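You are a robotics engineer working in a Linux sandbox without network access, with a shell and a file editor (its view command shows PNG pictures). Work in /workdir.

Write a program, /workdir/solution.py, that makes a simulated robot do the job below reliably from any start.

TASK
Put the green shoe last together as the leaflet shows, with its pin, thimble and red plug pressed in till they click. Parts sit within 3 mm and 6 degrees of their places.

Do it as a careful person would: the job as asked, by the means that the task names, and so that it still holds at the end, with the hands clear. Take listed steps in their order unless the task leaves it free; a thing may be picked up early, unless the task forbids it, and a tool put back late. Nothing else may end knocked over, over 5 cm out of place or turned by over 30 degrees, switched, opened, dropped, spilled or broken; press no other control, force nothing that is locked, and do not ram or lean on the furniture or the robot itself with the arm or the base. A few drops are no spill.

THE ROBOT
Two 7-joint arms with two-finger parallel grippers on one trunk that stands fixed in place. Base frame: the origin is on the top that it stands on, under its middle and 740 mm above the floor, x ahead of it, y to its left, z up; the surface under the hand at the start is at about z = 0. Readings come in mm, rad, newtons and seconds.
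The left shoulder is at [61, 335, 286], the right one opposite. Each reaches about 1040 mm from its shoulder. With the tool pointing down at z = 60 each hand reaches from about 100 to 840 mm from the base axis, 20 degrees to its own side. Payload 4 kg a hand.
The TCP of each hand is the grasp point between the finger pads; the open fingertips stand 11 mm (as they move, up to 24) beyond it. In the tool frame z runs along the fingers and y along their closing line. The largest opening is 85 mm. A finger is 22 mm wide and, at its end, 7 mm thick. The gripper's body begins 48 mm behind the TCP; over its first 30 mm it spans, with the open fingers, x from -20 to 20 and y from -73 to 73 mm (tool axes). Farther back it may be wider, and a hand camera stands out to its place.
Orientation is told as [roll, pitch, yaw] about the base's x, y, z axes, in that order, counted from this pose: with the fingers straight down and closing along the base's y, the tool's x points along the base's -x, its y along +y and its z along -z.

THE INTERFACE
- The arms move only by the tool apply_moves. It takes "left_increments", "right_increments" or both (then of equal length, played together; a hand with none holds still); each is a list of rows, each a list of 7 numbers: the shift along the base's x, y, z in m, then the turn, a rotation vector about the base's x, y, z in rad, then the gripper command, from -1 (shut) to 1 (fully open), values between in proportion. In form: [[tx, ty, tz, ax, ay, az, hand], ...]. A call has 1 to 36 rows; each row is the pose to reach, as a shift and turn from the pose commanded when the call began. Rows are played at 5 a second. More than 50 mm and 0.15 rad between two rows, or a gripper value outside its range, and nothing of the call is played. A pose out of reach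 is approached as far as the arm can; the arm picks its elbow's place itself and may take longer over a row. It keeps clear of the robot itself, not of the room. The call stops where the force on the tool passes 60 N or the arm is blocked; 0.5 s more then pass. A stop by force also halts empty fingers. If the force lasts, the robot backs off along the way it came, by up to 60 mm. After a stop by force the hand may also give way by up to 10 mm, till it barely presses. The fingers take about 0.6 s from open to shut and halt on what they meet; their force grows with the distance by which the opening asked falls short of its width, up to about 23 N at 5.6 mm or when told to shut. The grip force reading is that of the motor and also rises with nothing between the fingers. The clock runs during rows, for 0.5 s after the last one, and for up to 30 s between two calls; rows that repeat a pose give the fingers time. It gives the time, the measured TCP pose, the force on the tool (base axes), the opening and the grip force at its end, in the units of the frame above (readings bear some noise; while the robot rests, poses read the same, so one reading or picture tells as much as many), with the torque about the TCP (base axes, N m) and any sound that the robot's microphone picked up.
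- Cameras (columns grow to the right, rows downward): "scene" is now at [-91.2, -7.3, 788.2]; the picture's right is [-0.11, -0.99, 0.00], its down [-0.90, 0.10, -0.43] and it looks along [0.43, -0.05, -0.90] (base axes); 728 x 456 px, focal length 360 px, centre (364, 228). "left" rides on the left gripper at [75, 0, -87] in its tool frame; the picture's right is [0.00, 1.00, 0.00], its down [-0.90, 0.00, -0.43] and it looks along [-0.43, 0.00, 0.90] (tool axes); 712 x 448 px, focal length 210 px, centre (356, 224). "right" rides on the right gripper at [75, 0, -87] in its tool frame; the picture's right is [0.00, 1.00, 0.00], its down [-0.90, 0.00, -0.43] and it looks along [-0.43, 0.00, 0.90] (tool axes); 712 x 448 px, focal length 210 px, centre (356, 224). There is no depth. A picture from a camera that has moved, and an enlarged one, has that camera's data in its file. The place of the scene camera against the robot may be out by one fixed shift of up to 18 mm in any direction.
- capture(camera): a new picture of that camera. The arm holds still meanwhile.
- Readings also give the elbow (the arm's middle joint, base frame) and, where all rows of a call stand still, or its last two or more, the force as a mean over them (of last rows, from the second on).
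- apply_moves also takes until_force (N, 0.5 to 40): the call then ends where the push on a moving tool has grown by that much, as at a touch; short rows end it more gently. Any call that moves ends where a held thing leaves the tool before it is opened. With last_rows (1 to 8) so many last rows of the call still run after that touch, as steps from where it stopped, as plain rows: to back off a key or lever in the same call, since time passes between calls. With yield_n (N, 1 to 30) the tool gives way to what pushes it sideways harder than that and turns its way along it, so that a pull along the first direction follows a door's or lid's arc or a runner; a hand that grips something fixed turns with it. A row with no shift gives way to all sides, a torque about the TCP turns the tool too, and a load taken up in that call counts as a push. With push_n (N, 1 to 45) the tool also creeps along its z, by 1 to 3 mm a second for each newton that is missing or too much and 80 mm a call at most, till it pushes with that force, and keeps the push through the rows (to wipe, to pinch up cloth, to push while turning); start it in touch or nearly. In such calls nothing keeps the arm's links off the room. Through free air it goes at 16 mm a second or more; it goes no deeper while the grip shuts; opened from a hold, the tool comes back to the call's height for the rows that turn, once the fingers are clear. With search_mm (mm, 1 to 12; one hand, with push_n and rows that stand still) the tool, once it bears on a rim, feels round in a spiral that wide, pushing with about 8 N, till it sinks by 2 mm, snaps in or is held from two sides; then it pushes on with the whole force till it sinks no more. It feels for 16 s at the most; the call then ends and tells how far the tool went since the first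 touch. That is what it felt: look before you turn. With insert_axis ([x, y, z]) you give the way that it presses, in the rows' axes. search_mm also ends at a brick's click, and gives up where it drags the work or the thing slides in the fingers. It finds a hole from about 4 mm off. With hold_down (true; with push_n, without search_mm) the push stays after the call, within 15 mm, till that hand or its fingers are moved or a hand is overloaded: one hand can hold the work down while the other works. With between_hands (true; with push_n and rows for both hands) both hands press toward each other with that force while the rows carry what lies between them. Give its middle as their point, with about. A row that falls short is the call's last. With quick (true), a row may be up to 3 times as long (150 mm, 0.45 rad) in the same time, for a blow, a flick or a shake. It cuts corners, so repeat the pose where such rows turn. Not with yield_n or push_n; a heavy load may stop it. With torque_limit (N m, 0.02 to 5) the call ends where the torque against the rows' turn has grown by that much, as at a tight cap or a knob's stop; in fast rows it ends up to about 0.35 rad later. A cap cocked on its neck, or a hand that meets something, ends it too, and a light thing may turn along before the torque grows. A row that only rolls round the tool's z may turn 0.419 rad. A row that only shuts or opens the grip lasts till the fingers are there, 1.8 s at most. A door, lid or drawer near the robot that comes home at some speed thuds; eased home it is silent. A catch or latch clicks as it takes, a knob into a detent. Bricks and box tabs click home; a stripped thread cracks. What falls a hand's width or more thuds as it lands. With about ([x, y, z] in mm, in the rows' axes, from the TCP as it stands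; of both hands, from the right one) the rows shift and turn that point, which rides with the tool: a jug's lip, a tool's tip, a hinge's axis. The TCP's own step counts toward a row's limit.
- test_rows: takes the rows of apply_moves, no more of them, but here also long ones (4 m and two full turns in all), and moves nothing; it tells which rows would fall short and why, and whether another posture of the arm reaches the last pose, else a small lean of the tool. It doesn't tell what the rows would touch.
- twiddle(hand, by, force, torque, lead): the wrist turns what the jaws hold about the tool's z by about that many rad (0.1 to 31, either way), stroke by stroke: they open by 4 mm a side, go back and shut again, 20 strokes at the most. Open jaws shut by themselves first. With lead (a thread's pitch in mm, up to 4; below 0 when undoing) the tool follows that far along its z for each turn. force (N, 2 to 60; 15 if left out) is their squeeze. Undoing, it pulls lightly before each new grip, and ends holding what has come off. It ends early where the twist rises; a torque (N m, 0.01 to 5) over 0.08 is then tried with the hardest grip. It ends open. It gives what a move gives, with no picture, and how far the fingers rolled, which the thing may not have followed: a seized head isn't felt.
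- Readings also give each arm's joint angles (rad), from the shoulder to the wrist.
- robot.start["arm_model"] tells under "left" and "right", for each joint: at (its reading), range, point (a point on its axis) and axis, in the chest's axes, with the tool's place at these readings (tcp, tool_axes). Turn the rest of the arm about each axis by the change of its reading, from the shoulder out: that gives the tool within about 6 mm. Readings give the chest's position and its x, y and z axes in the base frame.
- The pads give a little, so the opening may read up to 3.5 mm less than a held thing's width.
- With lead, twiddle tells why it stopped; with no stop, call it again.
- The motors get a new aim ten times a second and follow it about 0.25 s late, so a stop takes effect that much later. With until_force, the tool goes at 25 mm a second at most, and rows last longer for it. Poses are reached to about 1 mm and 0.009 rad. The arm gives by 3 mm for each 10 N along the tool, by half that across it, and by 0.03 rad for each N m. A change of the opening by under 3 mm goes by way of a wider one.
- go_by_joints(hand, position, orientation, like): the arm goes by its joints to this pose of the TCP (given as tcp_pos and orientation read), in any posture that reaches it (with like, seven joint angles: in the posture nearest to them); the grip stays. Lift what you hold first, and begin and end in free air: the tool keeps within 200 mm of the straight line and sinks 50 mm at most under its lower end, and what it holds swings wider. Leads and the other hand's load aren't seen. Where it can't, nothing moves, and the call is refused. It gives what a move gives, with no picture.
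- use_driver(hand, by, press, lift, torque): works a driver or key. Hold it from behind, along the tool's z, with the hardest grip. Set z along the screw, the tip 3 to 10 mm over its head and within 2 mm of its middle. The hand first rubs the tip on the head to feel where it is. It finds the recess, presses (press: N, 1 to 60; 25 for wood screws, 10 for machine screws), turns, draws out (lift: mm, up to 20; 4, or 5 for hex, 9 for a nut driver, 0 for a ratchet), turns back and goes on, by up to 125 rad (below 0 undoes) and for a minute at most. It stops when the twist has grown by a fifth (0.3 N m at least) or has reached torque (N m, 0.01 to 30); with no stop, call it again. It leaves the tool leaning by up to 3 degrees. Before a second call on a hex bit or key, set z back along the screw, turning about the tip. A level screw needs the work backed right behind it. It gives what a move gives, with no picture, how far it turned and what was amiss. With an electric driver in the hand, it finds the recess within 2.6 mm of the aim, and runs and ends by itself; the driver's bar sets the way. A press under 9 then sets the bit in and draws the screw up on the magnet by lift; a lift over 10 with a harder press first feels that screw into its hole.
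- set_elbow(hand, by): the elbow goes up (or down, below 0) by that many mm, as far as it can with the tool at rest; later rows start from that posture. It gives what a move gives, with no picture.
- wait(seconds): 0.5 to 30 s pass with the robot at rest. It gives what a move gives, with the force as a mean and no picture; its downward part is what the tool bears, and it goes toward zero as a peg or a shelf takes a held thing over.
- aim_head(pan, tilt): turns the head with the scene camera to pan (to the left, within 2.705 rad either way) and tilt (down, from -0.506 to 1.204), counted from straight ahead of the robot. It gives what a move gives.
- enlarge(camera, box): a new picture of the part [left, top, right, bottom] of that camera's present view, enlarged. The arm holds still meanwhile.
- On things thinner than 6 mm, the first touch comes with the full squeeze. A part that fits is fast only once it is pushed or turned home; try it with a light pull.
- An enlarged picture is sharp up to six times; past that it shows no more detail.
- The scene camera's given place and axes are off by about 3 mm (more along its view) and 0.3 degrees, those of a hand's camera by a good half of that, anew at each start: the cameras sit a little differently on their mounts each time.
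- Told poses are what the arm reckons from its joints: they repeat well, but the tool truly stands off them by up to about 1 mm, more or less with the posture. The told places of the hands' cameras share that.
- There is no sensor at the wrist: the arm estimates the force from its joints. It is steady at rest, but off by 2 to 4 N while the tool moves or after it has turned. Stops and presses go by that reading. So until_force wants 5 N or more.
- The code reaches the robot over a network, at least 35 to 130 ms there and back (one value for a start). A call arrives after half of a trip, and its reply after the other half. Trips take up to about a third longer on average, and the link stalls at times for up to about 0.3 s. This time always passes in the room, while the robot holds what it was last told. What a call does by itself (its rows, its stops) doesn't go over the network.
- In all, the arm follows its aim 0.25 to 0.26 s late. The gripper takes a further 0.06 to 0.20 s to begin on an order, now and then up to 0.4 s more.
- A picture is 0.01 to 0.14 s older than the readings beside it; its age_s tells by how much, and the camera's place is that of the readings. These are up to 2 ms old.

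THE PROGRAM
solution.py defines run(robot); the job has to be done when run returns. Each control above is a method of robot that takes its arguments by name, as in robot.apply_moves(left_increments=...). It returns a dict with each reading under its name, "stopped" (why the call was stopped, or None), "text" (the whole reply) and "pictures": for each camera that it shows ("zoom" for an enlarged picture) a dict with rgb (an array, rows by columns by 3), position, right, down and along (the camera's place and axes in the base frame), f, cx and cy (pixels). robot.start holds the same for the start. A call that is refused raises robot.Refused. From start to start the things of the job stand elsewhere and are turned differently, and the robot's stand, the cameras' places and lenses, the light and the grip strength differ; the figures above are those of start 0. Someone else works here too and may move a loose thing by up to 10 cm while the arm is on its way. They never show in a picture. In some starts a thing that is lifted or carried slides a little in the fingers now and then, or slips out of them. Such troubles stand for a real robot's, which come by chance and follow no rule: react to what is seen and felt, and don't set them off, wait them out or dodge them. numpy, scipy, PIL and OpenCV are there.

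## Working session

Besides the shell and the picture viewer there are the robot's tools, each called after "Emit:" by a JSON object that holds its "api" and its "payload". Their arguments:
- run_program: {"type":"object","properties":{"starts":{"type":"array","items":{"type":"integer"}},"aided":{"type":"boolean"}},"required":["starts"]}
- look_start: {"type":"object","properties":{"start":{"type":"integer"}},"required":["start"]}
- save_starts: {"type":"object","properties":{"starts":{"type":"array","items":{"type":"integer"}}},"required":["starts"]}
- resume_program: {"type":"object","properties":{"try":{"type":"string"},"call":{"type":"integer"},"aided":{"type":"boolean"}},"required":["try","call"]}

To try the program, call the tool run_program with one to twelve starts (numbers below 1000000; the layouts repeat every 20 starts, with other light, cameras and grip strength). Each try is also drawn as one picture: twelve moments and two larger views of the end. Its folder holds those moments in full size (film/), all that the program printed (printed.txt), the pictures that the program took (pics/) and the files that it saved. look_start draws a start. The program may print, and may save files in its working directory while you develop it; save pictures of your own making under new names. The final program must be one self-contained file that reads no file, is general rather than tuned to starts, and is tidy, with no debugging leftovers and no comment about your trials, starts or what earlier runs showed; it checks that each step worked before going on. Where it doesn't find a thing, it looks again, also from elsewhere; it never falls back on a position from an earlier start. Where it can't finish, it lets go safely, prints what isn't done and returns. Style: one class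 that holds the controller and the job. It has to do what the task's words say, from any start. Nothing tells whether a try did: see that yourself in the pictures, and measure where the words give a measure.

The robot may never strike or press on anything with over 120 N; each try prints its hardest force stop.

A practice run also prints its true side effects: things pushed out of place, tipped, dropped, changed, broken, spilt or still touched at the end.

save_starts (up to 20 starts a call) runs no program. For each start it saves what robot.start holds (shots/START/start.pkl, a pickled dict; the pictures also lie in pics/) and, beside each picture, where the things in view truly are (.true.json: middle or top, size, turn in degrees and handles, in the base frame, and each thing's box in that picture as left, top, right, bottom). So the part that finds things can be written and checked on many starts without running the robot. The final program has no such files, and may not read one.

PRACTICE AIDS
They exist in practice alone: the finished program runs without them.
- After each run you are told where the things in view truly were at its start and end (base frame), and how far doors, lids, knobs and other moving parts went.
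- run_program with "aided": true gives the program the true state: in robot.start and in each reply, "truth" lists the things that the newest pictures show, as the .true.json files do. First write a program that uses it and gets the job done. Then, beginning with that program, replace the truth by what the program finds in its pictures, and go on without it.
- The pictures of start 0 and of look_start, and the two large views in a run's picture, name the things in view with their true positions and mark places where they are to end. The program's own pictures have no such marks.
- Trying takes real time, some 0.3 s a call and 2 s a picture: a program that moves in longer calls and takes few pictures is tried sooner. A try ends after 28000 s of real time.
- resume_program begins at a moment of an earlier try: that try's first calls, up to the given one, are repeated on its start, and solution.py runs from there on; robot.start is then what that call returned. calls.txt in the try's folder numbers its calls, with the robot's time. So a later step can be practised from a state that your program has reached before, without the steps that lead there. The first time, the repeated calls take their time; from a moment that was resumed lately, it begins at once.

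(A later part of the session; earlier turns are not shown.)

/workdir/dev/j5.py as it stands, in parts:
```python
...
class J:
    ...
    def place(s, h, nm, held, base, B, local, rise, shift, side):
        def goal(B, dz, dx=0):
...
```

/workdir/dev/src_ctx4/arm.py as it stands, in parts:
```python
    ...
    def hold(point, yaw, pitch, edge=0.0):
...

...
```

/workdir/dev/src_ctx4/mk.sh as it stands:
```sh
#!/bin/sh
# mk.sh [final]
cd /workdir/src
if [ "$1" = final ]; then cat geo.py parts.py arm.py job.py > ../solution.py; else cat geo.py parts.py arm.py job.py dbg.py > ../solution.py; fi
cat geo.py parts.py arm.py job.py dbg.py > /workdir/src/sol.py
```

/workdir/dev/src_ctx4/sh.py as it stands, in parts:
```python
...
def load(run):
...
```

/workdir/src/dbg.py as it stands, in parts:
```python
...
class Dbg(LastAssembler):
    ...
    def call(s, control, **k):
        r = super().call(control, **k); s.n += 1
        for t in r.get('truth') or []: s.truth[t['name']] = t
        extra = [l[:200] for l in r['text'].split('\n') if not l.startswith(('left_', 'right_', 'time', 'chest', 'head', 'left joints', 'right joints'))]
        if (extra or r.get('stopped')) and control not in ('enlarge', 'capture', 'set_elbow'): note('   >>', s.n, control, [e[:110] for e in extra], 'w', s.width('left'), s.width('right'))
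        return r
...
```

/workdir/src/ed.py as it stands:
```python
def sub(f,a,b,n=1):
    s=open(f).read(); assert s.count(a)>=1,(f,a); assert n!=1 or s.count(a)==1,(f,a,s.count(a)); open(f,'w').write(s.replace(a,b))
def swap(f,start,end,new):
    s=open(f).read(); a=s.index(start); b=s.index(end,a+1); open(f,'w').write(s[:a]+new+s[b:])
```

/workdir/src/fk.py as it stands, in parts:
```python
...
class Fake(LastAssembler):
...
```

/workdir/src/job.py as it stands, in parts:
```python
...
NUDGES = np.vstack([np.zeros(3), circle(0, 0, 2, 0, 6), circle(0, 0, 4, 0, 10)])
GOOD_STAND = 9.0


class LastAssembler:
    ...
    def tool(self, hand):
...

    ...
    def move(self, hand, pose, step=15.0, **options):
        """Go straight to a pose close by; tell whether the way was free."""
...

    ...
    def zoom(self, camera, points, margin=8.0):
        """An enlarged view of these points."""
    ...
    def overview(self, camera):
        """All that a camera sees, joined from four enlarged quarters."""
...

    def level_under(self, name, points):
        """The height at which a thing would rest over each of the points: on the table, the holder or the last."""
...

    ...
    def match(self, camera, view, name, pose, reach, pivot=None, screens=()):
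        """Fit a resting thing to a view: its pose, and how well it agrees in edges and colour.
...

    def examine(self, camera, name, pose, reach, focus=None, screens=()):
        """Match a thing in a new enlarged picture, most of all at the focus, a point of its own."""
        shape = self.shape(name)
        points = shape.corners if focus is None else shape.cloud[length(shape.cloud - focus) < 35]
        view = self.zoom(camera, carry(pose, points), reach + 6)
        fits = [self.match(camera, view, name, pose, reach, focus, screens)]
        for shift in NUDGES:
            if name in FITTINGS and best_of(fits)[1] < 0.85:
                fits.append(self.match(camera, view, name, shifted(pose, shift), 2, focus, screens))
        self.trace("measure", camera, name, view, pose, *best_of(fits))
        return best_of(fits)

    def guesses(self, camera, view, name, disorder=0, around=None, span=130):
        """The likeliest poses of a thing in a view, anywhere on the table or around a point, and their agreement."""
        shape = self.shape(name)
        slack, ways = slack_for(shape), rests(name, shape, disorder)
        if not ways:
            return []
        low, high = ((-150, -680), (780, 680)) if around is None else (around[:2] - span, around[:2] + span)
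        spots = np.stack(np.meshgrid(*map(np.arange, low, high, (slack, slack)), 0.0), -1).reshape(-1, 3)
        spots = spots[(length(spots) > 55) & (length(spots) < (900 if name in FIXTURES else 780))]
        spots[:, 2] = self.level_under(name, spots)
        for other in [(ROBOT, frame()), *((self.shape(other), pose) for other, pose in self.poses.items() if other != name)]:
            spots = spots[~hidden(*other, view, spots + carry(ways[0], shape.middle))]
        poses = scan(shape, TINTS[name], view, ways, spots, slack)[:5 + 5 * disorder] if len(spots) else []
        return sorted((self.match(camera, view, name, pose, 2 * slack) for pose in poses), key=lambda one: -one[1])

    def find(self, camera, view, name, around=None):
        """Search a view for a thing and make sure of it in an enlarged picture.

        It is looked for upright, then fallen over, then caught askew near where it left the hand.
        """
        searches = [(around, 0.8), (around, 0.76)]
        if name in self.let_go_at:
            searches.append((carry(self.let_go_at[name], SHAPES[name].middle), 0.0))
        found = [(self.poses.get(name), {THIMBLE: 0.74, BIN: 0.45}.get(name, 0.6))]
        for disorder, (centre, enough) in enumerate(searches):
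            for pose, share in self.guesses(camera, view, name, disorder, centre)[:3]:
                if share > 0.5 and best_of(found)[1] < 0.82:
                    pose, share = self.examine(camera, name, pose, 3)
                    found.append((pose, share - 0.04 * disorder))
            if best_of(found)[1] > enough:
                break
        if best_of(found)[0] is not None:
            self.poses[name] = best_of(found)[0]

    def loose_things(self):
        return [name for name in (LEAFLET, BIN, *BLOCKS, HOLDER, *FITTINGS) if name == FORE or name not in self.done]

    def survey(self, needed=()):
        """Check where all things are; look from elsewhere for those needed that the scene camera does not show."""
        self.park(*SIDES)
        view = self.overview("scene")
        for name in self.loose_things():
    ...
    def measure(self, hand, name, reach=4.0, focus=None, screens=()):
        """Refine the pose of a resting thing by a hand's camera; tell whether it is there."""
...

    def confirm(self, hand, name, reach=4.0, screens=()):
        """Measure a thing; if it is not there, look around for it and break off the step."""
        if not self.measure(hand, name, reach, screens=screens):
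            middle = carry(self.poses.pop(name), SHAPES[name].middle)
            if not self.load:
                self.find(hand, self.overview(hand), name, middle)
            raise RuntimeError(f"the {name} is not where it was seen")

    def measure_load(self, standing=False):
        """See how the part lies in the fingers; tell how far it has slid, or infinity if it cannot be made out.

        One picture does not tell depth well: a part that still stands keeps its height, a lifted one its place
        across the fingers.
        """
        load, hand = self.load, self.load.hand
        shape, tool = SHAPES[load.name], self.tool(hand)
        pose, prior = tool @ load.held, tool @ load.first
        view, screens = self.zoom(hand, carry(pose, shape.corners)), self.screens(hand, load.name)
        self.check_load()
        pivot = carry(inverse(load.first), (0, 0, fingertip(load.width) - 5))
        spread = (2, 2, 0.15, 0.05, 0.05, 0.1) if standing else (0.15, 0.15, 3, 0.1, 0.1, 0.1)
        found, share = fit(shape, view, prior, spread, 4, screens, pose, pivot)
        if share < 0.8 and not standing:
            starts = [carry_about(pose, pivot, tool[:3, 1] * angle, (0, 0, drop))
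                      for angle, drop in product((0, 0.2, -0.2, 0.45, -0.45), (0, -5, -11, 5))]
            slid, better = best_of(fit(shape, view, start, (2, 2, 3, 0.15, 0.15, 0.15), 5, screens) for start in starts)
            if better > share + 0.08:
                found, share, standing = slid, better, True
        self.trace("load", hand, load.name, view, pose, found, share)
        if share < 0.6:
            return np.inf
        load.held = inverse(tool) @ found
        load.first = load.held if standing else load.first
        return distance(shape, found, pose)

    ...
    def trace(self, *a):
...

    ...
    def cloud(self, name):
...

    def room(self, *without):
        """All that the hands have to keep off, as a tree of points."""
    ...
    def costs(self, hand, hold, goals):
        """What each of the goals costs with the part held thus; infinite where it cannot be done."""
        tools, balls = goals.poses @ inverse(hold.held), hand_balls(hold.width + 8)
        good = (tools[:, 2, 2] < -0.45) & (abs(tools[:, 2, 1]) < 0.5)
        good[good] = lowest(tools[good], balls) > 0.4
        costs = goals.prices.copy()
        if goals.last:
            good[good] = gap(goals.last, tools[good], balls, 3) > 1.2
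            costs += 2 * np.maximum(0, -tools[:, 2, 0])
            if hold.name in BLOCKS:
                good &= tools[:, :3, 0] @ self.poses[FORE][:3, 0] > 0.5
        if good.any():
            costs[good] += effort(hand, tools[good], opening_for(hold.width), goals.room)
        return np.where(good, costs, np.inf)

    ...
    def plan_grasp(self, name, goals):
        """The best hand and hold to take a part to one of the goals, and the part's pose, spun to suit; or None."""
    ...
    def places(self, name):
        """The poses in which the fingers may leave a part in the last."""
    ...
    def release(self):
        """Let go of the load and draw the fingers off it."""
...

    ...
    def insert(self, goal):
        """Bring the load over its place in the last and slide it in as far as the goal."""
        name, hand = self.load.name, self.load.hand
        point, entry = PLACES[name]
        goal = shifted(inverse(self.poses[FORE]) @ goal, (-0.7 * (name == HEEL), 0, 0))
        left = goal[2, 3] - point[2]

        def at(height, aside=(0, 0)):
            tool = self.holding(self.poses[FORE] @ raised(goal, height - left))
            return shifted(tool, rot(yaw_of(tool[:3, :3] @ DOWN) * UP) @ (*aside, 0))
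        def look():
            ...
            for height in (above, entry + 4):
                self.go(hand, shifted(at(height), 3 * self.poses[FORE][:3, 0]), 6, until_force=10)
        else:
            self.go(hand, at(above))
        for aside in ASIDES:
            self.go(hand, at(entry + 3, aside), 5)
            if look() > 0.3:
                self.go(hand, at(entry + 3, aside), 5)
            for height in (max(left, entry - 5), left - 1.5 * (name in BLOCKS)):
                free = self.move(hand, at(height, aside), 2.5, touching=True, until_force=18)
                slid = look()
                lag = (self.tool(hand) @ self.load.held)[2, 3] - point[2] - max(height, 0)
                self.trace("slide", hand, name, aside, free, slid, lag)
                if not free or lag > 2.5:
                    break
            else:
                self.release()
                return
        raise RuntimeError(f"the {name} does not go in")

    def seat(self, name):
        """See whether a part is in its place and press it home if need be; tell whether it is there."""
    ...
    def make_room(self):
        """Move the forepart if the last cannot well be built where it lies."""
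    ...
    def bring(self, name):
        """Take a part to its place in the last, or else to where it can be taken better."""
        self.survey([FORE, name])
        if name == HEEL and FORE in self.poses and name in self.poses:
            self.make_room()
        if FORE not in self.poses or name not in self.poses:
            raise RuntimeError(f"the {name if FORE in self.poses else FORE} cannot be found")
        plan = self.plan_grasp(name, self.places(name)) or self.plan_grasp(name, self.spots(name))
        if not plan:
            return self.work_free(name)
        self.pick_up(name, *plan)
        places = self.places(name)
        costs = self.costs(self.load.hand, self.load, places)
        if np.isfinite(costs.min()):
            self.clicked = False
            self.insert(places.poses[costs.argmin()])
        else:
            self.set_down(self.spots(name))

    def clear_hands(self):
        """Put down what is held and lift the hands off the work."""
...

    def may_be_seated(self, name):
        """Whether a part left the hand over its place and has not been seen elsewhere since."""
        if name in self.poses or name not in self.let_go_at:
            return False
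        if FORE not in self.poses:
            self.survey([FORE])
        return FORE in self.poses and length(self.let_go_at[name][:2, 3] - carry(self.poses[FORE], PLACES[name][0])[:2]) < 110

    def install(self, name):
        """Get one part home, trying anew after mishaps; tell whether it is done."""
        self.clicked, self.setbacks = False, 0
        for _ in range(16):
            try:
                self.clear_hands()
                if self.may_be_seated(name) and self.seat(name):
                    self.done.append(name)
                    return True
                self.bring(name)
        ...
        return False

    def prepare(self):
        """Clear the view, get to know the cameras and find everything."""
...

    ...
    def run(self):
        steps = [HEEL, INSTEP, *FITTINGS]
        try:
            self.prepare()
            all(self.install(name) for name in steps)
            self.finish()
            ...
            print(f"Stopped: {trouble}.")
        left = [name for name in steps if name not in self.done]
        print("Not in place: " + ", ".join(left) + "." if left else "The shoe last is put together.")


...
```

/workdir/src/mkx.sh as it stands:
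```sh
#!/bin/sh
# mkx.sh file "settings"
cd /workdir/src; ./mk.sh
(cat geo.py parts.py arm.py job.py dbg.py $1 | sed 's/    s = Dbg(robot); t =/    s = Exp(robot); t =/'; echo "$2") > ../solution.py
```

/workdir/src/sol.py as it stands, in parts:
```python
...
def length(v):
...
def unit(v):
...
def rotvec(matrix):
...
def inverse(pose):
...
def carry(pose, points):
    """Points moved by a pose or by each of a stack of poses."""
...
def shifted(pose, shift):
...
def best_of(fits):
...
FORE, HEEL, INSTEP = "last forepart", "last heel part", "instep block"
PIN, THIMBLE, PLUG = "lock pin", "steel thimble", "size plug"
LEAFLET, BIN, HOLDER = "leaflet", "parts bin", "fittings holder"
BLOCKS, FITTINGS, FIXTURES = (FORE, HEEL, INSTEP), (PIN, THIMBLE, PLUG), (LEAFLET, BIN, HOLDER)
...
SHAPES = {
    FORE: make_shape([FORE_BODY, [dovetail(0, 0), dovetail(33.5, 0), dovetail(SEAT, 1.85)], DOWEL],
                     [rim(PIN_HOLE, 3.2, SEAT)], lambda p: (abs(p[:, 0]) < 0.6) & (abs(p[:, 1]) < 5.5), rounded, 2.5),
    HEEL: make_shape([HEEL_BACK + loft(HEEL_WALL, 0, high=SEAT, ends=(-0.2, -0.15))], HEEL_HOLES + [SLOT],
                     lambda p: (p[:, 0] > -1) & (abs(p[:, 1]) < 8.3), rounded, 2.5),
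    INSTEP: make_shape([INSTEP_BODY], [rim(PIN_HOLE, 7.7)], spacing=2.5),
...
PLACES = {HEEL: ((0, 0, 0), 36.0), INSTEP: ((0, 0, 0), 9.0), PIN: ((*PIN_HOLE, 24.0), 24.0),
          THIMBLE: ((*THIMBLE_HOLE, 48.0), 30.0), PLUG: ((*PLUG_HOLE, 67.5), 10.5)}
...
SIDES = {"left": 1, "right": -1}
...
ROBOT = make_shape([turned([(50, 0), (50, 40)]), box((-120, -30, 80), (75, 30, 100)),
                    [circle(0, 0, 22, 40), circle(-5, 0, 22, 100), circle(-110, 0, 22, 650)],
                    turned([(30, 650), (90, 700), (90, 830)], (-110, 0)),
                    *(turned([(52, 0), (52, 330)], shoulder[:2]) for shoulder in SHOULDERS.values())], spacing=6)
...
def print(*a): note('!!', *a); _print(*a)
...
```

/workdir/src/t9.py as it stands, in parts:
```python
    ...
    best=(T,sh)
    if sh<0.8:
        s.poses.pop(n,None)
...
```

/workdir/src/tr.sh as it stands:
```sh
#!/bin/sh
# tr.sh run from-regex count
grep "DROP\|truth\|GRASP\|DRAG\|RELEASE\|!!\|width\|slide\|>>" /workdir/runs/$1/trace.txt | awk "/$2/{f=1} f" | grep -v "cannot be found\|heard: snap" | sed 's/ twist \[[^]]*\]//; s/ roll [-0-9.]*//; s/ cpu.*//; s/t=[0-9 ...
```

```bash
cd /workdir/src && python3 - <<'EOF'
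from ed import *
J='job.py'
swap(J,'    def examine(','    def guesses(','''    def examine(self, camera, name, pose, reach, focus=None, screens=()):
        """Match a thing in a new enlarged picture, most of all at the focus, a point of its own.

        If a fitting agrees poorly, other places and other ways for it to lie are tried as well.
        """
        shape = self.shape(name)
        points = shape.corners if focus is None else shape.cloud[length(shape.cloud - focus) < 35]
        view = self.zoom(camera, carry(pose, points), reach + 6)
        fits = [self.match(camera, view, name, pose, reach, focus, screens)]
        for shift in NUDGES:
            if name in FITTINGS and best_of(fits)[1] < 0.85:
                fits.append(self.match(camera, view, name, shifted(pose, shift), 2, focus, screens))
        for disorder in range(3):
            if name in FITTINGS and camera in SIDES and best_of(fits)[1] < 0.88:
                others = self.guesses(camera, view, name, disorder, carry(pose, shape.middle), 25)
                fits += [other for other in others if other[1] > max(0.8, best_of(fits)[1] + 0.07)]
        self.trace("measure", camera, name, view, pose, *best_of(fits))
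        return best_of(fits)

''')
sub(J,'''        spots[:, 2] = self.level_under(name, spots)
''','''        spots[:, 2] = self.level_under(name, spots)
        if disorder == 2 and name in FITTINGS:
            spots = spots[self.room(name).query(spots)[0] < shape.radius + 3]
''')
swap(J,'    def find(','    def loose_things','''    def find(self, camera, view, name, around=None):
        """Search a view for a thing and make sure of it in an enlarged picture.

        It is looked for upright, then fallen over, then caught askew near where it left the hand. The scene camera
        is too far off to overrule what is known about a fitting that it finds in the same place.
        """
        middle, known = SHAPES[name].middle, self.poses.get(name)
        searches = [(around, 0.8), (around, 0.76)]
        if name in self.let_go_at:
            searches.append((carry(self.let_go_at[name], middle), 0.0))
        found = [(known, {THIMBLE: 0.74, BIN: 0.45, PLUG: 0.45}.get(name, 0.6))]
        for disorder, (centre, enough) in enumerate(searches):
            for pose, share in self.guesses(camera, view, name, disorder, centre)[:3]:
                if share > min(0.5, found[0][1] - 0.1) and best_of(found)[1] < 0.82:
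                    pose, share = self.examine(camera, name, pose, 3)
                    found.append((pose, share - 0.04 * disorder))
            if best_of(found)[1] > enough:
                break
        pose = best_of(found)[0]
        if known is not None and name in FITTINGS and camera == "scene":
            if length(np.cross(carry(pose, middle) - carry(known, middle), unit(carry(known, middle) - view.eye))) < 6:
                return
        if pose is not None:
            self.poses[name] = pose

''')
swap(J,'    def confirm(','    def measure_load','''    def confirm(self, hand, name, reach=4.0, screens=()):
        """Measure a thing; break off the step if it is not as expected, and look around for it if it is not there."""
        expected = self.poses[name]
        if not self.measure(hand, name, reach, screens=screens):
            del self.poses[name]
            if not self.load:
                self.find(hand, self.overview(hand), name, carry(expected, SHAPES[name].middle))
            raise RuntimeError(f"the {name} is not where it was seen")
        if length(rotvec(self.poses[name] @ inverse(expected))) > 0.35:
            raise RuntimeError(f"the {name} does not lie as it seemed to")

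''')
sub(J,'''                good &= tools[:, :3, 0] @ self.poses[FORE][:3, 0] > 0.5
''','''                good &= tools[:, :3, 0] @ self.poses[FORE][:3, 0] > 0.5
            if hold.name != PIN:
                good &= tools[:, 2, 2] < -0.8
''')
swap(J,'''            for height in (max(left, entry - 5), left - 1.5''','''        raise RuntimeError(f"the {name} does not go in")''','''            height = max(left, entry - 5)
            free = self.move(hand, at(height, aside), 2.5, touching=True, until_force=18)
            slid = look()
            lag = (self.tool(hand) @ self.load.held)[2, 3] - point[2] - height
            self.trace("slide", hand, name, aside, free, slid, lag)
            if free and lag < 2.5:
                self.move(hand, at(left - 1.5 * (name in BLOCKS), aside), 2.5, touching=True, until_force=18)
                return self.release()
''')
sub(J,'''        """Bring the load over its place in the last and slide it in as far as the goal."""''','''        """Bring the load over its place in the last, feel for the way in and slide it in as far as the goal.

        Once it has entered it is not drawn out again, for it might take the last along.
        """''')
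swap(J,'''        self.survey([FORE, name])
        if name == HEEL''','''        plan = self.plan_grasp(name, self.places(name)) or''','''        self.survey([FORE, name])
        if name == HEEL and FORE in self.poses and name in self.poses:
            self.make_room()
        if FORE not in self.poses and self.done and PIN not in self.done:
            raise RuntimeError(f"the {self.done.pop()} may have come off")
        if FORE not in self.poses or name not in self.poses:
            self.setbacks += 3
            raise RuntimeError(f"the {name if FORE in self.poses else FORE} cannot be found")
''')
swap(J,'    def install(','    def prepare(','''    def assemble(self):
        """Get the parts home one after the other, trying anew after mishaps."""
        for _ in range(MOST_ROUNDS):
            if len(self.done) == len(STEPS) or self.setbacks >= MOST_SETBACKS:
                return
            name = STEPS[len(self.done)]
            try:
                self.clear_hands()
                if self.may_be_seated(name) and self.seat(name):
                    self.done.append(name)
                    self.clicked, self.setbacks = False, 0
                else:
                    self.bring(name)
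            except RuntimeError as trouble:
                self.setbacks += 1
                print(f"Trying again: {trouble}.")

''')
sub(J,'''        steps = [HEEL, INSTEP, *FITTINGS]
''','')
sub(J,'''            all(self.install(name) for name in steps)''','''            self.assemble()''')
sub(J,'''left = [name for name in steps if name not in self.done]''','''left = STEPS[len(self.done):]''')
sub(J,'''GOOD_STAND = 9.0
''','''STEPS = (HEEL, INSTEP, PIN, THIMBLE, PLUG)
GOOD_STAND, MOST_SETBACKS, MOST_ROUNDS = 9.0, 16, 60
''')
EOF
./mk.sh; sed -i 's/^    if sh<0.8:/    if 0:/' t9.py; python3 t9.py
```

```text
61 71 (250, -53, 62) | examine [249.9 -53.5  60.3] axis [-0.25 -0.55  0.79] 0.95  2.0s
61 85 (250, -53, 62) | examine [247.8 -53.8  60.5] axis [-0.27 -0.53  0.8 ] 0.94  1.7s
61 86 (250, -53, 62) | examine [247.6 -53.4  61.2] axis [-0.26 -0.54  0.8 ] 0.98  1.7s
61 98 (250, -53, 62) | examine [250.  -53.9  59.3] axis [-0.27 -0.54  0.8 ] 0.95  1.8s
61 114 (250, -53, 62) | examine [249.9 -53.8  60.4] axis [-0.27 -0.55  0.79] 0.98  1.8s
61 128 (250, -53, 62) | examine [249.5 -53.3  60.8] axis [-0.26 -0.55  0.79] 0.93  2.0s
61 144 (250, -53, 62) | examine [250.5 -53.8  59.6] axis [-0.26 -0.54  0.8 ] 0.94  1.8s
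62 132 (245, 3, 82) | examine [242.3   3.4  82.8] axis [-0.51 -0.25  0.82] 0.81  2.4s
62 134 (245, 3, 82) | examine [239.3   2.2  89.4] axis [-0.52 -0.33  0.79] 0.83  2.3s
60 112 (387, 11, 7) | examine [386.5  12.1   7. ] axis [-0.67  0.74 -0.01] 0.92  1.4s
60 113 (387, 11, 7) | examine [386.5  12.2   7. ] axis [-0.67  0.74 -0.  ] 0.97  1.4s
```

```bash
cd /workdir/src && python3 - <<'EOF'
from ed import *
J='job.py'
swap(J,'    def may_be_seated(','    def assemble(','''    def may_be_seated(self, name):
        """Whether a part left the hand near its place and has not been seen anywhere else since."""
        if FORE not in self.poses:
            self.survey([FORE])
        if FORE not in self.poses or name not in self.let_go_at:
            return False
        place, seen = carry(self.poses[FORE], PLACES[name][0])[:2], self.poses.get(name)
        if seen is not None and length(seen[:2, 3] - place) < 4 and seen[2, 2] > 0.99:
            del self.poses[name]
        return name not in self.poses and length(self.let_go_at[name][:2, 3] - place) < 110

''')
EOF
./mkx.sh x4.py "VICTIMS = (HEEL, INSTEP); WHEN = (0,1,1,2,2,3,4,5); SEED = 0"
```

```text
(no output)
```

Emit:
{"api": "run_program", "payload": {"starts": [70,71,72,73,74,75,76,77], "aided": true}}

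```text
start 70: the program ran to its end; ended at 311 s after 255 calls; force stops 0; side effects: none; picture: runs/018_start70/film.png
truly, at the start (base frame, mm): last forepart middle [398.0, 54.0, 23.0], turned 86.0 degrees; last heel part middle [410.0, 291.0, 39.0], turned 100.0 degrees; instep block middle [226.0, 210.0, 21.0], turned 132.0 degrees; lock pin middle [268.0, -182.0, 17.0], turned -19.0 degrees; steel thimble middle [264.0, -251.0, 16.0], turned 77.0 degrees; size plug middle [307.0, -61.0, 7.0], turned -77.0 degrees; leaflet middle [570.0, 84.0, 133.0], turned -89.0 degrees; fittings holder middle [264.0, -117.0, 8.0], turned -93.0 degrees; parts bin middle [551.0, -375.0, 63.0], turned -94.0 degrees
truly, at the end (base frame, mm): last forepart middle [398.0, 53.0, 23.0], turned 86.0 degrees; last heel part middle [395.0, -53.0, 39.0], turned 86.0 degrees; instep block middle [398.0, 9.0, 57.0], turned 86.0 degrees; lock pin middle [402.0, 24.0, 41.0], turned -24.0 degrees; steel thimble middle [390.0, -78.0, 64.0], turned 103.0 degrees; size plug middle [391.0, -49.0, 74.0], turned -65.0 degrees; parts bin middle [551.0, -375.0, 63.0], turned -94.0 degrees; fittings holder middle [264.0, -117.0, 8.0], turned -93.0 degrees
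Trying again: the last heel part is not between the fingers.
Trying again: the instep block is not between the fingers.
The shoe last is put together.
DONE 5 t 311.1 calls 255 cpu 50

start 71: the program ran to its end; ended at 437 s after 327 calls; force stops 0; side effects: none; picture: runs/018_start71/film.png
truly, at the start (base frame, mm): last forepart middle [340.0, 47.0, 23.0], turned 175.0 degrees; last heel part middle [329.0, 283.0, 39.0], turned 152.0 degrees; instep block middle [375.0, 161.0, 21.0], turned 167.0 degrees; lock pin middle [258.0, -223.0, 17.0], turned -96.0 degrees; steel thimble middle [358.0, -256.0, 16.0], turned 22.0 degrees; size plug middle [371.0, -114.0, 7.0], turned -127.0 degrees; fittings holder middle [326.0, -170.0, 8.0], turned -90.0 degrees; leaflet middle [573.0, 70.0, 133.0], turned -90.0 degrees; parts bin middle [551.0, -375.0, 63.0], turned -94.0 degrees
truly, at the end (base frame, mm): last forepart middle [330.0, 28.0, 23.0], turned 27.0 degrees; last heel part middle [238.0, -23.0, 39.0], turned 27.0 degrees; instep block middle [292.0, 6.0, 57.0], turned 27.0 degrees; lock pin middle [307.0, 10.0, 41.0], turned -143.0 degrees; steel thimble middle [215.0, -32.0, 64.0], turned 87.0 degrees; size plug middle [240.0, -18.0, 74.0], turned 169.0 degrees; parts bin middle [551.0, -375.0, 63.0], turned -94.0 degrees; fittings holder middle [326.0, -170.0, 8.0], turned -90.0 degrees
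Trying again: the last heel part cannot be made out in the fingers.
Trying again: the instep block cannot be made out in the fingers.
The shoe last is put together.
DONE 5 t 437.1 calls 327 cpu 65

start 72: the program ran to its end; ended at 401 s after 323 calls; force stops 0; side effects: none; picture: runs/018_start72/film.png
truly, at the start (base frame, mm): last forepart middle [295.0, -37.0, 23.0], turned 71.0 degrees; last heel part middle [370.0, 261.0, 39.0], turned -152.0 degrees; instep block middle [299.0, 132.0, 21.0], turned 6.0 degrees; lock pin middle [374.0, -351.0, 17.0], turned 56.0 degrees; steel thimble middle [291.0, -142.0, 16.0], turned 150.0 degrees; size plug middle [152.0, -221.0, 7.0], turned -155.0 degrees; leaflet middle [573.0, -30.0, 133.0], turned -90.0 degrees; fittings holder middle [326.0, -270.0, 8.0], turned -90.0 degrees; parts bin middle [551.0, -475.0, 63.0], turned -94.0 degrees
truly, at the end (base frame, mm): last forepart middle [337.0, -50.0, 23.0], turned -28.0 degrees; last heel part middle [242.0, -3.0, 39.0], turned -28.0 degrees; instep block middle [297.0, -31.0, 57.0], turned -28.0 degrees; lock pin middle [309.0, -41.0, 41.0], turned 28.0 degrees; steel thimble middle [222.0, 11.0, 64.0], turned 138.0 degrees; size plug middle [248.0, -1.0, 74.0], turned -140.0 degrees; fittings holder middle [326.0, -270.0, 8.0], turned -90.0 degrees; parts bin middle [551.0, -475.0, 63.0], turned -94.0 degrees
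Trying again: the last heel part is not between the fingers.
Trying again: the instep block cannot be made out in the fingers.
The shoe last is put together.
DONE 5 t 401.1 calls 323 cpu 68

start 73: the program ran to its end; ended at 466 s after 339 calls; force stops 0; side effects: none; picture: runs/018_start73/film.png
truly, at the start (base frame, mm): last forepart middle [149.0, -123.0, 23.0], turned -116.0 degrees; last heel part middle [42.0, 204.0, 39.0], turned 87.0 degrees; instep block middle [235.0, 129.0, 21.0], turned -127.0 degrees; steel thimble middle [376.0, -265.0, 16.0], turned 156.0 degrees; leaflet middle [461.0, 23.0, 133.0], turned -75.0 degrees; parts bin middle [501.0, -475.0, 63.0], turned -94.0 degrees; fittings holder middle [276.0, -270.0, 8.0], turned -90.0 degrees
truly, at the end (base frame, mm): last forepart middle [298.0, -139.0, 23.0], turned -54.0 degrees; last heel part middle [233.0, -55.0, 39.0], turned -54.0 degrees; instep block middle [270.0, -105.0, 57.0], turned -54.0 degrees; lock pin middle [276.0, -119.0, 41.0], turned -149.0 degrees; steel thimble middle [221.0, -33.0, 64.0], turned -133.0 degrees; size plug middle [239.0, -56.0, 74.0], turned -26.0 degrees; parts bin middle [501.0, -475.0, 63.0], turned -94.0 degrees; fittings holder middle [276.0, -270.0, 8.0], turned -90.0 degrees
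Trying again: the last heel part cannot be made out in the fingers.
Trying again: the instep block is not between the fingers.
Trying again: the instep block is not between the fingers.
The shoe last is put together.
DONE 5 t 465.7 calls 339 cpu 72

start 74: the program ran to its end; ended at 593 s after 409 calls; force stops 0; side effects: none; picture: runs/018_start74/film.png
truly, at the start (base frame, mm): last forepart middle [163.0, -20.0, 23.0], turned 149.0 degrees; last heel part middle [184.0, 202.0, 39.0], turned -27.0 degrees; instep block middle [184.0, 404.0, 21.0], turned -72.0 degrees; lock pin middle [55.0, -60.0, 17.0], turned -133.0 degrees; steel thimble middle [292.0, -173.0, 16.0], turned 52.0 degrees; size plug middle [250.0, -126.0, 7.0], turned -79.0 degrees; leaflet middle [389.0, 143.0, 133.0], turned -83.0 degrees; fittings holder middle [176.0, -220.0, 8.0], turned -90.0 degrees
truly, at the end (base frame, mm): last forepart middle [170.0, 72.0, 23.0], turned 119.0 degrees; last heel part middle [225.0, -19.0, 39.0], turned 119.0 degrees; instep block middle [194.0, 35.0, 57.0], turned 120.0 degrees; lock pin middle [190.0, 49.0, 41.0], turned -118.0 degrees; steel thimble middle [235.0, -42.0, 64.0], turned 49.0 degrees; size plug middle [220.0, -18.0, 74.0], turned -65.0 degrees; parts bin middle [401.0, -425.0, 63.0], turned -94.0 degrees; leaflet middle [389.0, 143.0, 133.0], turned -83.0 degrees; fittings holder middle [176.0, -220.0, 8.0], turned -90.0 degrees
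Trying again: the last heel part is not between the fingers.
Trying again: the instep block is not where it was seen.
The shoe last is put together.
DONE 5 t 593.4 calls 409 cpu 127

start 75: the program ran to its end; ended at 446 s after 302 calls; force stops 6, the hardest at 69 N; side effects: none; picture: runs/018_start75/film.png
truly, at the start (base frame, mm): last forepart middle [291.0, -70.0, 23.0], turned -138.0 degrees; last heel part middle [376.0, 112.0, 39.0], turned -35.0 degrees; instep block middle [237.0, 247.0, 21.0], turned -25.0 degrees; lock pin middle [433.0, -138.0, 17.0], turned -152.0 degrees; steel thimble middle [461.0, -233.0, 16.0], turned -160.0 degrees; size plug middle [281.0, -226.0, 7.0], turned 82.0 degrees; fittings holder middle [376.0, -320.0, 8.0], turned -90.0 degrees; leaflet middle [623.0, -80.0, 133.0], turned -90.0 degrees; parts bin middle [601.0, -525.0, 63.0], turned -94.0 degrees
truly, at the end (base frame, mm): last forepart middle [290.0, -71.0, 23.0], turned -138.0 degrees; last heel part middle [367.0, 3.0, 39.0], turned -138.0 degrees; instep block middle [321.0, -39.0, 57.0], turned -138.0 degrees; lock pin middle [308.0, -47.0, 41.0], turned -140.0 degrees; steel thimble middle [387.0, 17.0, 64.0], turned -130.0 degrees; size plug middle [367.0, -3.0, 74.0], turned 94.0 degrees; fittings holder middle [376.0, -320.0, 8.0], turned -90.0 degrees; parts bin middle [601.0, -525.0, 63.0], turned -94.0 degrees
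Trying again: the last heel part cannot be made out in the fingers.
Trying again: the left hand was stopped on its way.
Trying again: the left hand was stopped on its way.
Trying again: the left hand was stopped on its way.
Trying again: the left hand was stopped on its way.
Trying again: the last heel part cannot be made out in the fingers.
The shoe last is put together.
DONE 5 t 445.9 calls 302 cpu 112

start 76: the program ran to its end; ended at 446 s after 334 calls; force stops 0; side effects: none; picture: runs/018_start76/film.png
truly, at the start (base frame, mm): last forepart middle [320.0, -167.0, 23.0], turned -88.0 degrees; last heel part middle [304.0, 87.0, 39.0], turned -102.0 degrees; instep block middle [171.0, -15.0, 21.0], turned -138.0 degrees; lock pin middle [406.0, -181.0, 17.0], turned -5.0 degrees; steel thimble middle [228.0, -234.0, 16.0], turned 62.0 degrees; size plug middle [428.0, -316.0, 7.0], turned -25.0 degrees; leaflet middle [573.0, -130.0, 133.0], turned -90.0 degrees; parts bin middle [551.0, -575.0, 63.0], turned -94.0 degrees; fittings holder middle [326.0, -370.0, 8.0], turned -90.0 degrees
truly, at the end (base frame, mm): last forepart middle [321.0, -178.0, 23.0], turned -88.0 degrees; last heel part middle [315.0, -73.0, 39.0], turned -88.0 degrees; instep block middle [316.0, -134.0, 57.0], turned -88.0 degrees; lock pin middle [315.0, -149.0, 41.0], turned 71.0 degrees; steel thimble middle [317.0, -48.0, 64.0], turned -72.0 degrees; size plug middle [319.0, -77.0, 74.0], turned -24.0 degrees; fittings holder middle [326.0, -370.0, 8.0], turned -90.0 degrees; parts bin middle [551.0, -575.0, 63.0], turned -94.0 degrees; leaflet middle [573.0, -130.0, 133.0], turned -90.0 degrees
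Trying again: the last heel part cannot be made out in the fingers.
Trying again: the instep block is not between the fingers.
Trying again: the steel thimble is not where it was seen.
Trying again: the steel thimble does not lie as it seemed to.
The shoe last is put together.
DONE 5 t 445.6 calls 334 cpu 107

start 77: the program did not end by itself; ended at 44 s after 30 calls; force stops 0; side effects: none; picture: runs/018_start77/film.png
truly, at the start (base frame, mm): last forepart middle [263.0, -86.0, 23.0], turned -33.0 degrees; last heel part middle [274.0, 161.0, 39.0], turned 113.0 degrees; instep block middle [280.0, 333.0, 21.0], turned 92.0 degrees; lock pin middle [140.0, 46.0, 17.0], turned -64.0 degrees; steel thimble middle [462.0, -168.0, 16.0], turned -9.0 degrees; leaflet middle [497.0, 101.0, 133.0], turned -97.0 degrees; fittings holder middle [276.0, -220.0, 8.0], turned -90.0 degrees; parts bin middle [501.0, -425.0, 63.0], turned -94.0 degrees
truly, at the end (base frame, mm): last forepart middle [263.0, -86.0, 23.0], turned -33.0 degrees; last heel part middle [274.0, 161.0, 39.0], turned 113.0 degrees; instep block middle [280.0, 333.0, 21.0], turned 92.0 degrees; lock pin middle [140.0, 46.0, 17.0], turned -64.0 degrees; steel thimble middle [462.0, -168.0, 16.0], turned -9.0 degrees; size plug middle [155.0, 90.0, 7.0], turned 124.0 degrees; parts bin middle [501.0, -425.0, 63.0], turned -94.0 degrees; fittings holder middle [276.0, -220.0, 8.0], turned -90.0 degrees; leaflet middle [497.0, 101.0, 133.0], turned -97.0 degrees
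```

```bash
cd /workdir/runs; ls 018_start77; cat 018_start77/printed.txt | tail -20; tail -5 018_start77/calls.txt | cut -c1-200; cd ../src; ./tr.sh 018_start75 "DROP" 30
```

```text
calls.txt
film
film.png
pics
printed.txt
solution.py
26 39.4 s enlarge
27 39.5 s enlarge
28 39.6 s enlarge
29 41.4 s enlarge
30 43.9 s enlarge
 ## DROP heel at [379. 61. 95.]
!! heel cannot be made out in the fingers.
 >> 74 apply_moves ['stops so far: 1, the hardest at 60 N', 'stopped in row 3 (left hand): the force on the tool passed its l
!! left hand was stopped on its way.
 >> 75 apply_moves ['stops so far: 2, the hardest at 61 N', 'stopped in row 3 (left hand): the force on the tool passed its l
!! left hand was stopped on its way.
 >> 76 apply_moves ['stops so far: 3, the hardest at 61 N', 'stopped in row 6 (left hand): the force on the tool passed its l
!! left hand was stopped on its way.
 >> 77 apply_moves ['stops so far: 4, the hardest at 61 N', 'stopped in row 5 (left hand): the force on the tool passed its l
!! left hand was stopped on its way.
 >> 78 apply_moves ['stops so far: 4, the hardest at 61 N'] w 32.5 85.2
 >> 80 apply_moves ['stops so far: 5, the hardest at 69 N', 'stopped in row 2 (left hand): the force on the tool passed its l
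[80] RELEASE heel w 31.5 tilt 1 down [-0.02 0. -1. ] at [385. 113. 96.]
 >> 81 apply_moves ['stops so far: 5, the hardest at 69 N'] w 81.2 85.2
 >> 82 apply_moves ['stops so far: 5, the hardest at 69 N'] w 81.2 85.2
 >> 83 apply_moves ['stops so far: 5, the hardest at 69 N'] w 85.2 85.2
 ## truth heel [374, 133, 39] mine [376. 132. 39.]
[88] GRASP heel left [372. 140. 36.] w 59 tilt -0 down [ 0. -0. -1.]
 >> 89 apply_moves ['stops so far: 5, the hardest at 69 N'] w 85.2 85.2
 >> 91 apply_moves ['stops so far: 5, the hardest at 69 N'] w 85.2 85.2
 >> 93 apply_moves ['stops so far: 5, the hardest at 69 N'] w 85.2 85.2
 >> 94 apply_moves ['stops so far: 5, the hardest at 69 N'] w 85.2 85.2
 >> 95 apply_moves ['stops so far: 5, the hardest at 69 N'] w 57.5 85.2
 >> 97 apply_moves ['stops so far: 5, the hardest at 69 N'] w 57.5 85.2
 width 57.5
 >> 98 apply_moves ['stops so far: 5, the hardest at 69 N'] w 57.5 85.2
 >> 99 apply_moves ['stops so far: 5, the hardest at 69 N'] w 28.5 85.2
!! heel cannot be made out in the fingers.
 >> 101 apply_moves ['stops so far: 5, the hardest at 69 N'] w 28.8 85.2
 >> 103 apply_moves ['stops so far: 6, the hardest at 69 N', 'stopped in row 3 (left hand): the force on the tool passed its 
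```

```bash
cd /workdir/runs; cat 018_start77/calls.txt | cut -c1-60 | tr '\n' ';'; echo; free -m; cat /sys/fs/cgroup/memory.max /sys/fs/cgroup/memory.events 2>/dev/null; ulimit -a | grep -i "mem\|stack"; cd ../src; cat t3.py; ls ../runs/018_start77/pics | tail -8
```

```text
1 1.4 s aim_head;2 2.7 s apply_moves;3 6.3 s apply_moves;4 9.7 s apply_moves;5 13.2 s apply_moves;6 16.6 s apply_moves;7 16.6 s capture;8 16.7 s capture;9 16.8 s capture;10 18.5 s apply_moves;11 18.6 s enlarge;12 20.6 s apply_moves;13 22.3 s apply_moves;14 22.4 s enlarge;15 24.5 s apply_moves;16 24.6 s enlarge;17 24.7 s enlarge;18 24.7 s enlarge;19 24.8 s enlarge;20 28.6 s enlarge;21 30.6 s enlarge;22 30.8 s enlarge;23 30.9 s enlarge;24 32.5 s enlarge;25 34.6 s enlarge;26 39.4 s enlarge;27 39.5 s enlarge;28 39.6 s enlarge;29 41.4 s enlarge;30 43.9 s enlarge;
               total        used        free      shared  buff/cache   available
Mem:            3984         336        3298          13         575        3648
Swap:              0           0           0
max locked memory           (kbytes, -l) 8192
max memory size             (kbytes, -m) unlimited
stack size                  (kbytes, -s) 8192
virtual memory              (kbytes, -v) unlimited
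from sol import *
import json,sys,builtins
print=builtins.print
class R: pass
def mk(st):
    r=R(); r.start=pickle.load(open(f'../shots/{st}/start.pkl','rb')); s=Dbg(r)
    for c in ('scene','left','right'):
        for t in json.load(open(f'../shots/{st}/pics/000_{c}.true.json'))['things']:
            if t['name'] in SHAPES: s.poses[t['name']]=true_pose(t)
    return s
if __name__=='__main__':
    s=mk(8); s.done=[HEEL]; del s.poses[HEEL]; print(show(s.poses[FORE]),show(s.poses[INSTEP]))
    holds,c,_=grasps(INSTEP); g=s.places(INSTEP); last=cKDTree(s.cloud(FORE))
    for h,k in zip(holds,c):
        T=s.poses[INSTEP]@h; U=s.poses[FORE]@h
        print(np.degrees(np.arcsin(T[2,0])).round(), h[0,0].round(1),[ (effort(hd,T[None],78,s.room(INSTEP))[0].round(1), s.plan_goal(hd,INSTEP,inverse(h),g)[0].round(1), posture(hd,U[None])[0].round()) for hd in SIDES], gap(last,U[None],hand_balls(56)).round(1))
    pts=s.room().data; print(len(pts))
    tools=np.array([tool_pose((x,y,50),a) for x in range(140,480,60) for y in range(-150,150,60) for a in turns(6)])
    for kw in ({},dict(balanced_tree=False),dict(balanced_tree=False,compact_nodes=False),dict(leafsize=64),dict(leafsize=48,balanced_tree=False,compact_nodes=False)):
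        t=time.time(); tr=cKDTree(pts,**kw); t1=time.time(); gap(tr,tools,hand_balls(80)); print(kw,round(t1-t,3),round(time.time()-t1,3))
032_zoom.json
032_zoom.png
033_zoom.json
033_zoom.png
035_zoom.json
035_zoom.png
036_zoom.json
036_zoom.png
```

```bash
cd /workdir/src && cat > t10.py <<'EOF'
from fk import *
import resource,time
L=load('018_start70'); l=[x for x in L if x['tag']=='over scene'][1]; l['w']=85; l['tool']=np.eye(4)
s=Fake(l,[]); print('base MB',resource.getrusage(0).ru_maxrss//1024, len(ROBOT.triangles))
for n in (HEEL,PIN,THIMBLE,PLUG):
  for d in (0,1):
    t=time.time(); g=s.guesses('scene',s.v,n,d); print(n,d,round(g[0][1],2) if g else None,'%.1fs'%(time.time()-t),'peak MB',resource.getrusage(0).ru_maxrss//1024)
EOF
python3 t10.py
```

```text
base MB 209 712
last heel part 0 0.92 1.4s peak MB 299
last heel part 1 0.51 3.4s peak MB 300
lock pin 0 0.69 1.2s peak MB 1243
lock pin 1 0.56 1.5s peak MB 1261
steel thimble 0 0.93 1.3s peak MB 1261
steel thimble 1 0.7 5.8s peak MB 1261
size plug 0 0.85 1.4s peak MB 1261
size plug 1 0.94 1.4s peak MB 1261
```

```bash
cd /workdir/src && sed -i "s/if not l.startswith(('left_'/if not l.startswith(('stops so far', 'left_'/" dbg.py; for r in 71 74 76; do echo == $r; ./tr.sh 018_start$r "DROP" 60 | grep -v "slide\|^ width" | cut -c1-110 | head -22; done; grep -A14 "cannot be made out" ../runs/018_start75/trace.txt | tail -14 | grep -v "stops so far: ., the hardest at 69 N'\]" | cut -c1-260
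```

```text
== 71
 ## DROP heel at [239. -22. 78.]
 >> 87 apply_moves ['stopped in row 5 (left hand): the force on the tool changed by as much as was asked; the 
!! heel cannot be made out in the fingers.
 >> 95 apply_moves ['stopped in row 2 (left hand): the force on the tool changed by as much as was asked; the 
[95] RELEASE heel w 43.1 tilt 15 down [-0. 0. -1.] at [171. -31. 79.]
 ## truth heel [171, -30, 39] mine [170. -30. 39.]
[103] GRASP heel left [178. -27. 36.] w 59 tilt 0 down [-0. -0. -1.]
[126] RELEASE heel w 57.6 tilt 0 down [ 0. -0. -1.] at [239. -22. 39.]
 ## truth instep [375, 161, 21] mine [376. 164. 21.]
[139] GRASP instep right [401. 161. 24.] w 48.5 tilt -0 down [ 0. 0. -1.]
 ## DROP instep at [374. 161. 36.]
!! instep cannot be made out in the fingers.
 >> 158 apply_moves ['stopped in row 4 (right hand): the force on the tool changed by as much as was asked; th
[158] RELEASE instep w 34 tilt 0 down [-0. 0. -1.] at [381. 181. 46.]
 ## truth instep [384, 186, 21] mine [386. 188. 21.]
[168] GRASP instep right [376. 165. 24.] w 48.5 tilt 0 down [-0. -0. -1.]
[190] RELEASE instep w 46.4 tilt -0 down [ 0. 0. -1.] at [292. 6. 57.]
 ## truth pin [258, -223, 17] mine [ 259. -220. 17.]
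[202] GRASP pin right [ 258. -222. 52.] w 13 tilt -15 down [ 0. 0. -1.]
[224] RELEASE pin w 12.7 tilt -15 down [-0. 0. -1.] at [307. 11. 51.]
 ## truth thimble [358, -256, 16] mine [ 359. -253. 16.]
[247] GRASP thimble right [ 359. -253. 50.] w 18 tilt -0 down [ 0. 0. -1.]
== 74
 ## DROP heel at [186. 203. 114.]
!! heel is not between the fingers.
 ## truth heel [186, 211, 39] mine [188. 209. 39.]
[105] GRASP heel right [181. 213. 36.] w 59 tilt -0 down [ 0. 0. -1.]
[135] RELEASE heel w 57.6 tilt -4 down [ 0. -0.01 -1. ] at [224. -18. 39.]
 ## truth instep [184, 404, 21] mine [186. 402. 21.]
[152] GRASP instep left [173. 432. 24.] w 48.5 tilt -45 down [ 0. 0. -1.]
 ## DROP instep at [184. 400. 25.]
[179] RELEASE instep w 35.5 tilt -18 down [ 0.5 -0. -0.87] at [ 410. -210. 37.]
 ## truth instep [409, -207, 21] mine [ 409. -211. 21.]
[191] GRASP instep right [ 386. -201. 24.] w 48.5 tilt -0 down [ 0. 0. -1.]
!! instep is not where it was seen.
 ## truth instep [313, -228, 21] mine [ 314. -228. 21.]
[206] GRASP instep left [ 314. -227. 16.] w 76 tilt 0 down [ 0. 0. -1.]
[222] RELEASE instep w 76 tilt 0 down [-0. 0. -1.] at [ 410. -209. 20.]
 ## truth instep [411, -209, 21] mine [ 410. -210. 21.]
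[233] GRASP instep right [ 433. -220. 24.] w 48.5 tilt 0 down [-0. -0. -1.]
[257] RELEASE instep w 48 tilt -2 down [-0.01 -0. -1. ] at [196. 36. 60.]
 ## truth pin [55, -60, 17] mine [ 56. -61. 17.]
[279] GRASP pin left [ 56. -61. 51.] w 13 tilt 0 down [-0. 0. -1.]
[302] RELEASE pin w 12.8 tilt -0 down [-0.01 -0. -1. ] at [189. 49. 53.]
 ## truth thimble [292, -173, 16] mine [ 293. -176. 16.]
== 76
 ## DROP heel at [302. 85. 64.]
!! heel cannot be made out in the fingers.
 >> 60 apply_moves ['stopped in row 4 (left hand): the force on the tool changed by as much as was asked; the 
[60] RELEASE heel w 51.2 tilt -0 down [ 0. -0. -1.] at [440. 210. 64.]
 ## truth heel [439, 211, 39] mine [440. 210. 39.]
[69] GRASP heel left [433. 215. 36.] w 59 tilt 0 down [-0. -0. -1.]
[93] RELEASE heel w 57.6 tilt -4 down [ 0. -0. -1.] at [315. -74. 39.]
 ## truth instep [171, -15, 21] mine [171. -16. 21.]
[105] GRASP instep left [187. 2. 24.] w 48.5 tilt -0 down [ 0. -0. -1.]
 ## DROP instep at [ 315. -137. 119.]
!! instep is not between the fingers.
 ## truth pin [406, -181, 17] mine [ 406. -183. 17.]
[130] GRASP pin right [ 406. -183. 51.] w 13 tilt -0 down [ 0. 0. -1.]
[150] RELEASE pin w 12.7 tilt -0 down [ 0. -0. -1.] at [ 313. -150. 51.]
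 ## truth thimble [228, -234, 16] mine [ 228. -235. 16.]
[171] GRASP thimble right [ 227. -236. 52.] w 18 tilt -15 down [ 0. -0. -1.]
!! thimble is not where it was seen.
 ## truth thimble [312, -257, 8] mine [ 312. -257. 8.]
[189] GRASP thimble right [ 311. -256. 29.] w 32 tilt -15 down [ 1. -0.01 -0.06]
!! thimble does not lie as it seemed to.
 ## truth thimble [312, -257, 8] mine [ 312. -256. 9.]
[200] GRASP thimble right [ 310. -255. 29.] w 32 tilt -15 down [ 0.99 0. -0.13]
  [102/35] load l last heel 0.40 moved [ 0.8 10.1  7.1] [-27.    6.8  -2.4] at [390.5 116.4 105.7]
   >> 103 apply_moves ['stops so far: 6, the hardest at 69 N', 'stopped in row 3 (left hand): the force on the tool passed its limit at 60 N (the readings are from after the '] w 30.5 85.2
[103] RELEASE last heel part w 30.5 tilt 1.0 down [-0.02 -0.03 -1.  ] at [391. 108.  97.]
  [111/37] measure s last heel 0.91 moved [-0.2 -0.   0. ] [ 0.  -0.  -0.1] at [394.4 136.8  39.1]
   ## truth last heel part [392.0, 138.0, 39.0] [109.0, 63.0, 78.0] mine [394. 137.  39.]
[111] t=206.3 GRASP last heel part left [395. 145.  36.] w 59 tilt -0.0 roll -0.0 twist [-1.] down [ 0. -0. -1.] cpu 103
  [113/38] measure l last heel 0.94 moved [-1.  -0.8  0. ] [ 0.  -0.   0.2] at [393.4 135.9  39.1]
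  [115/39] measure l last heel 0.91 moved [-0.2  0.1  0. ] [ 0.  0. -0.] at [393.2 136.   39.1]
```

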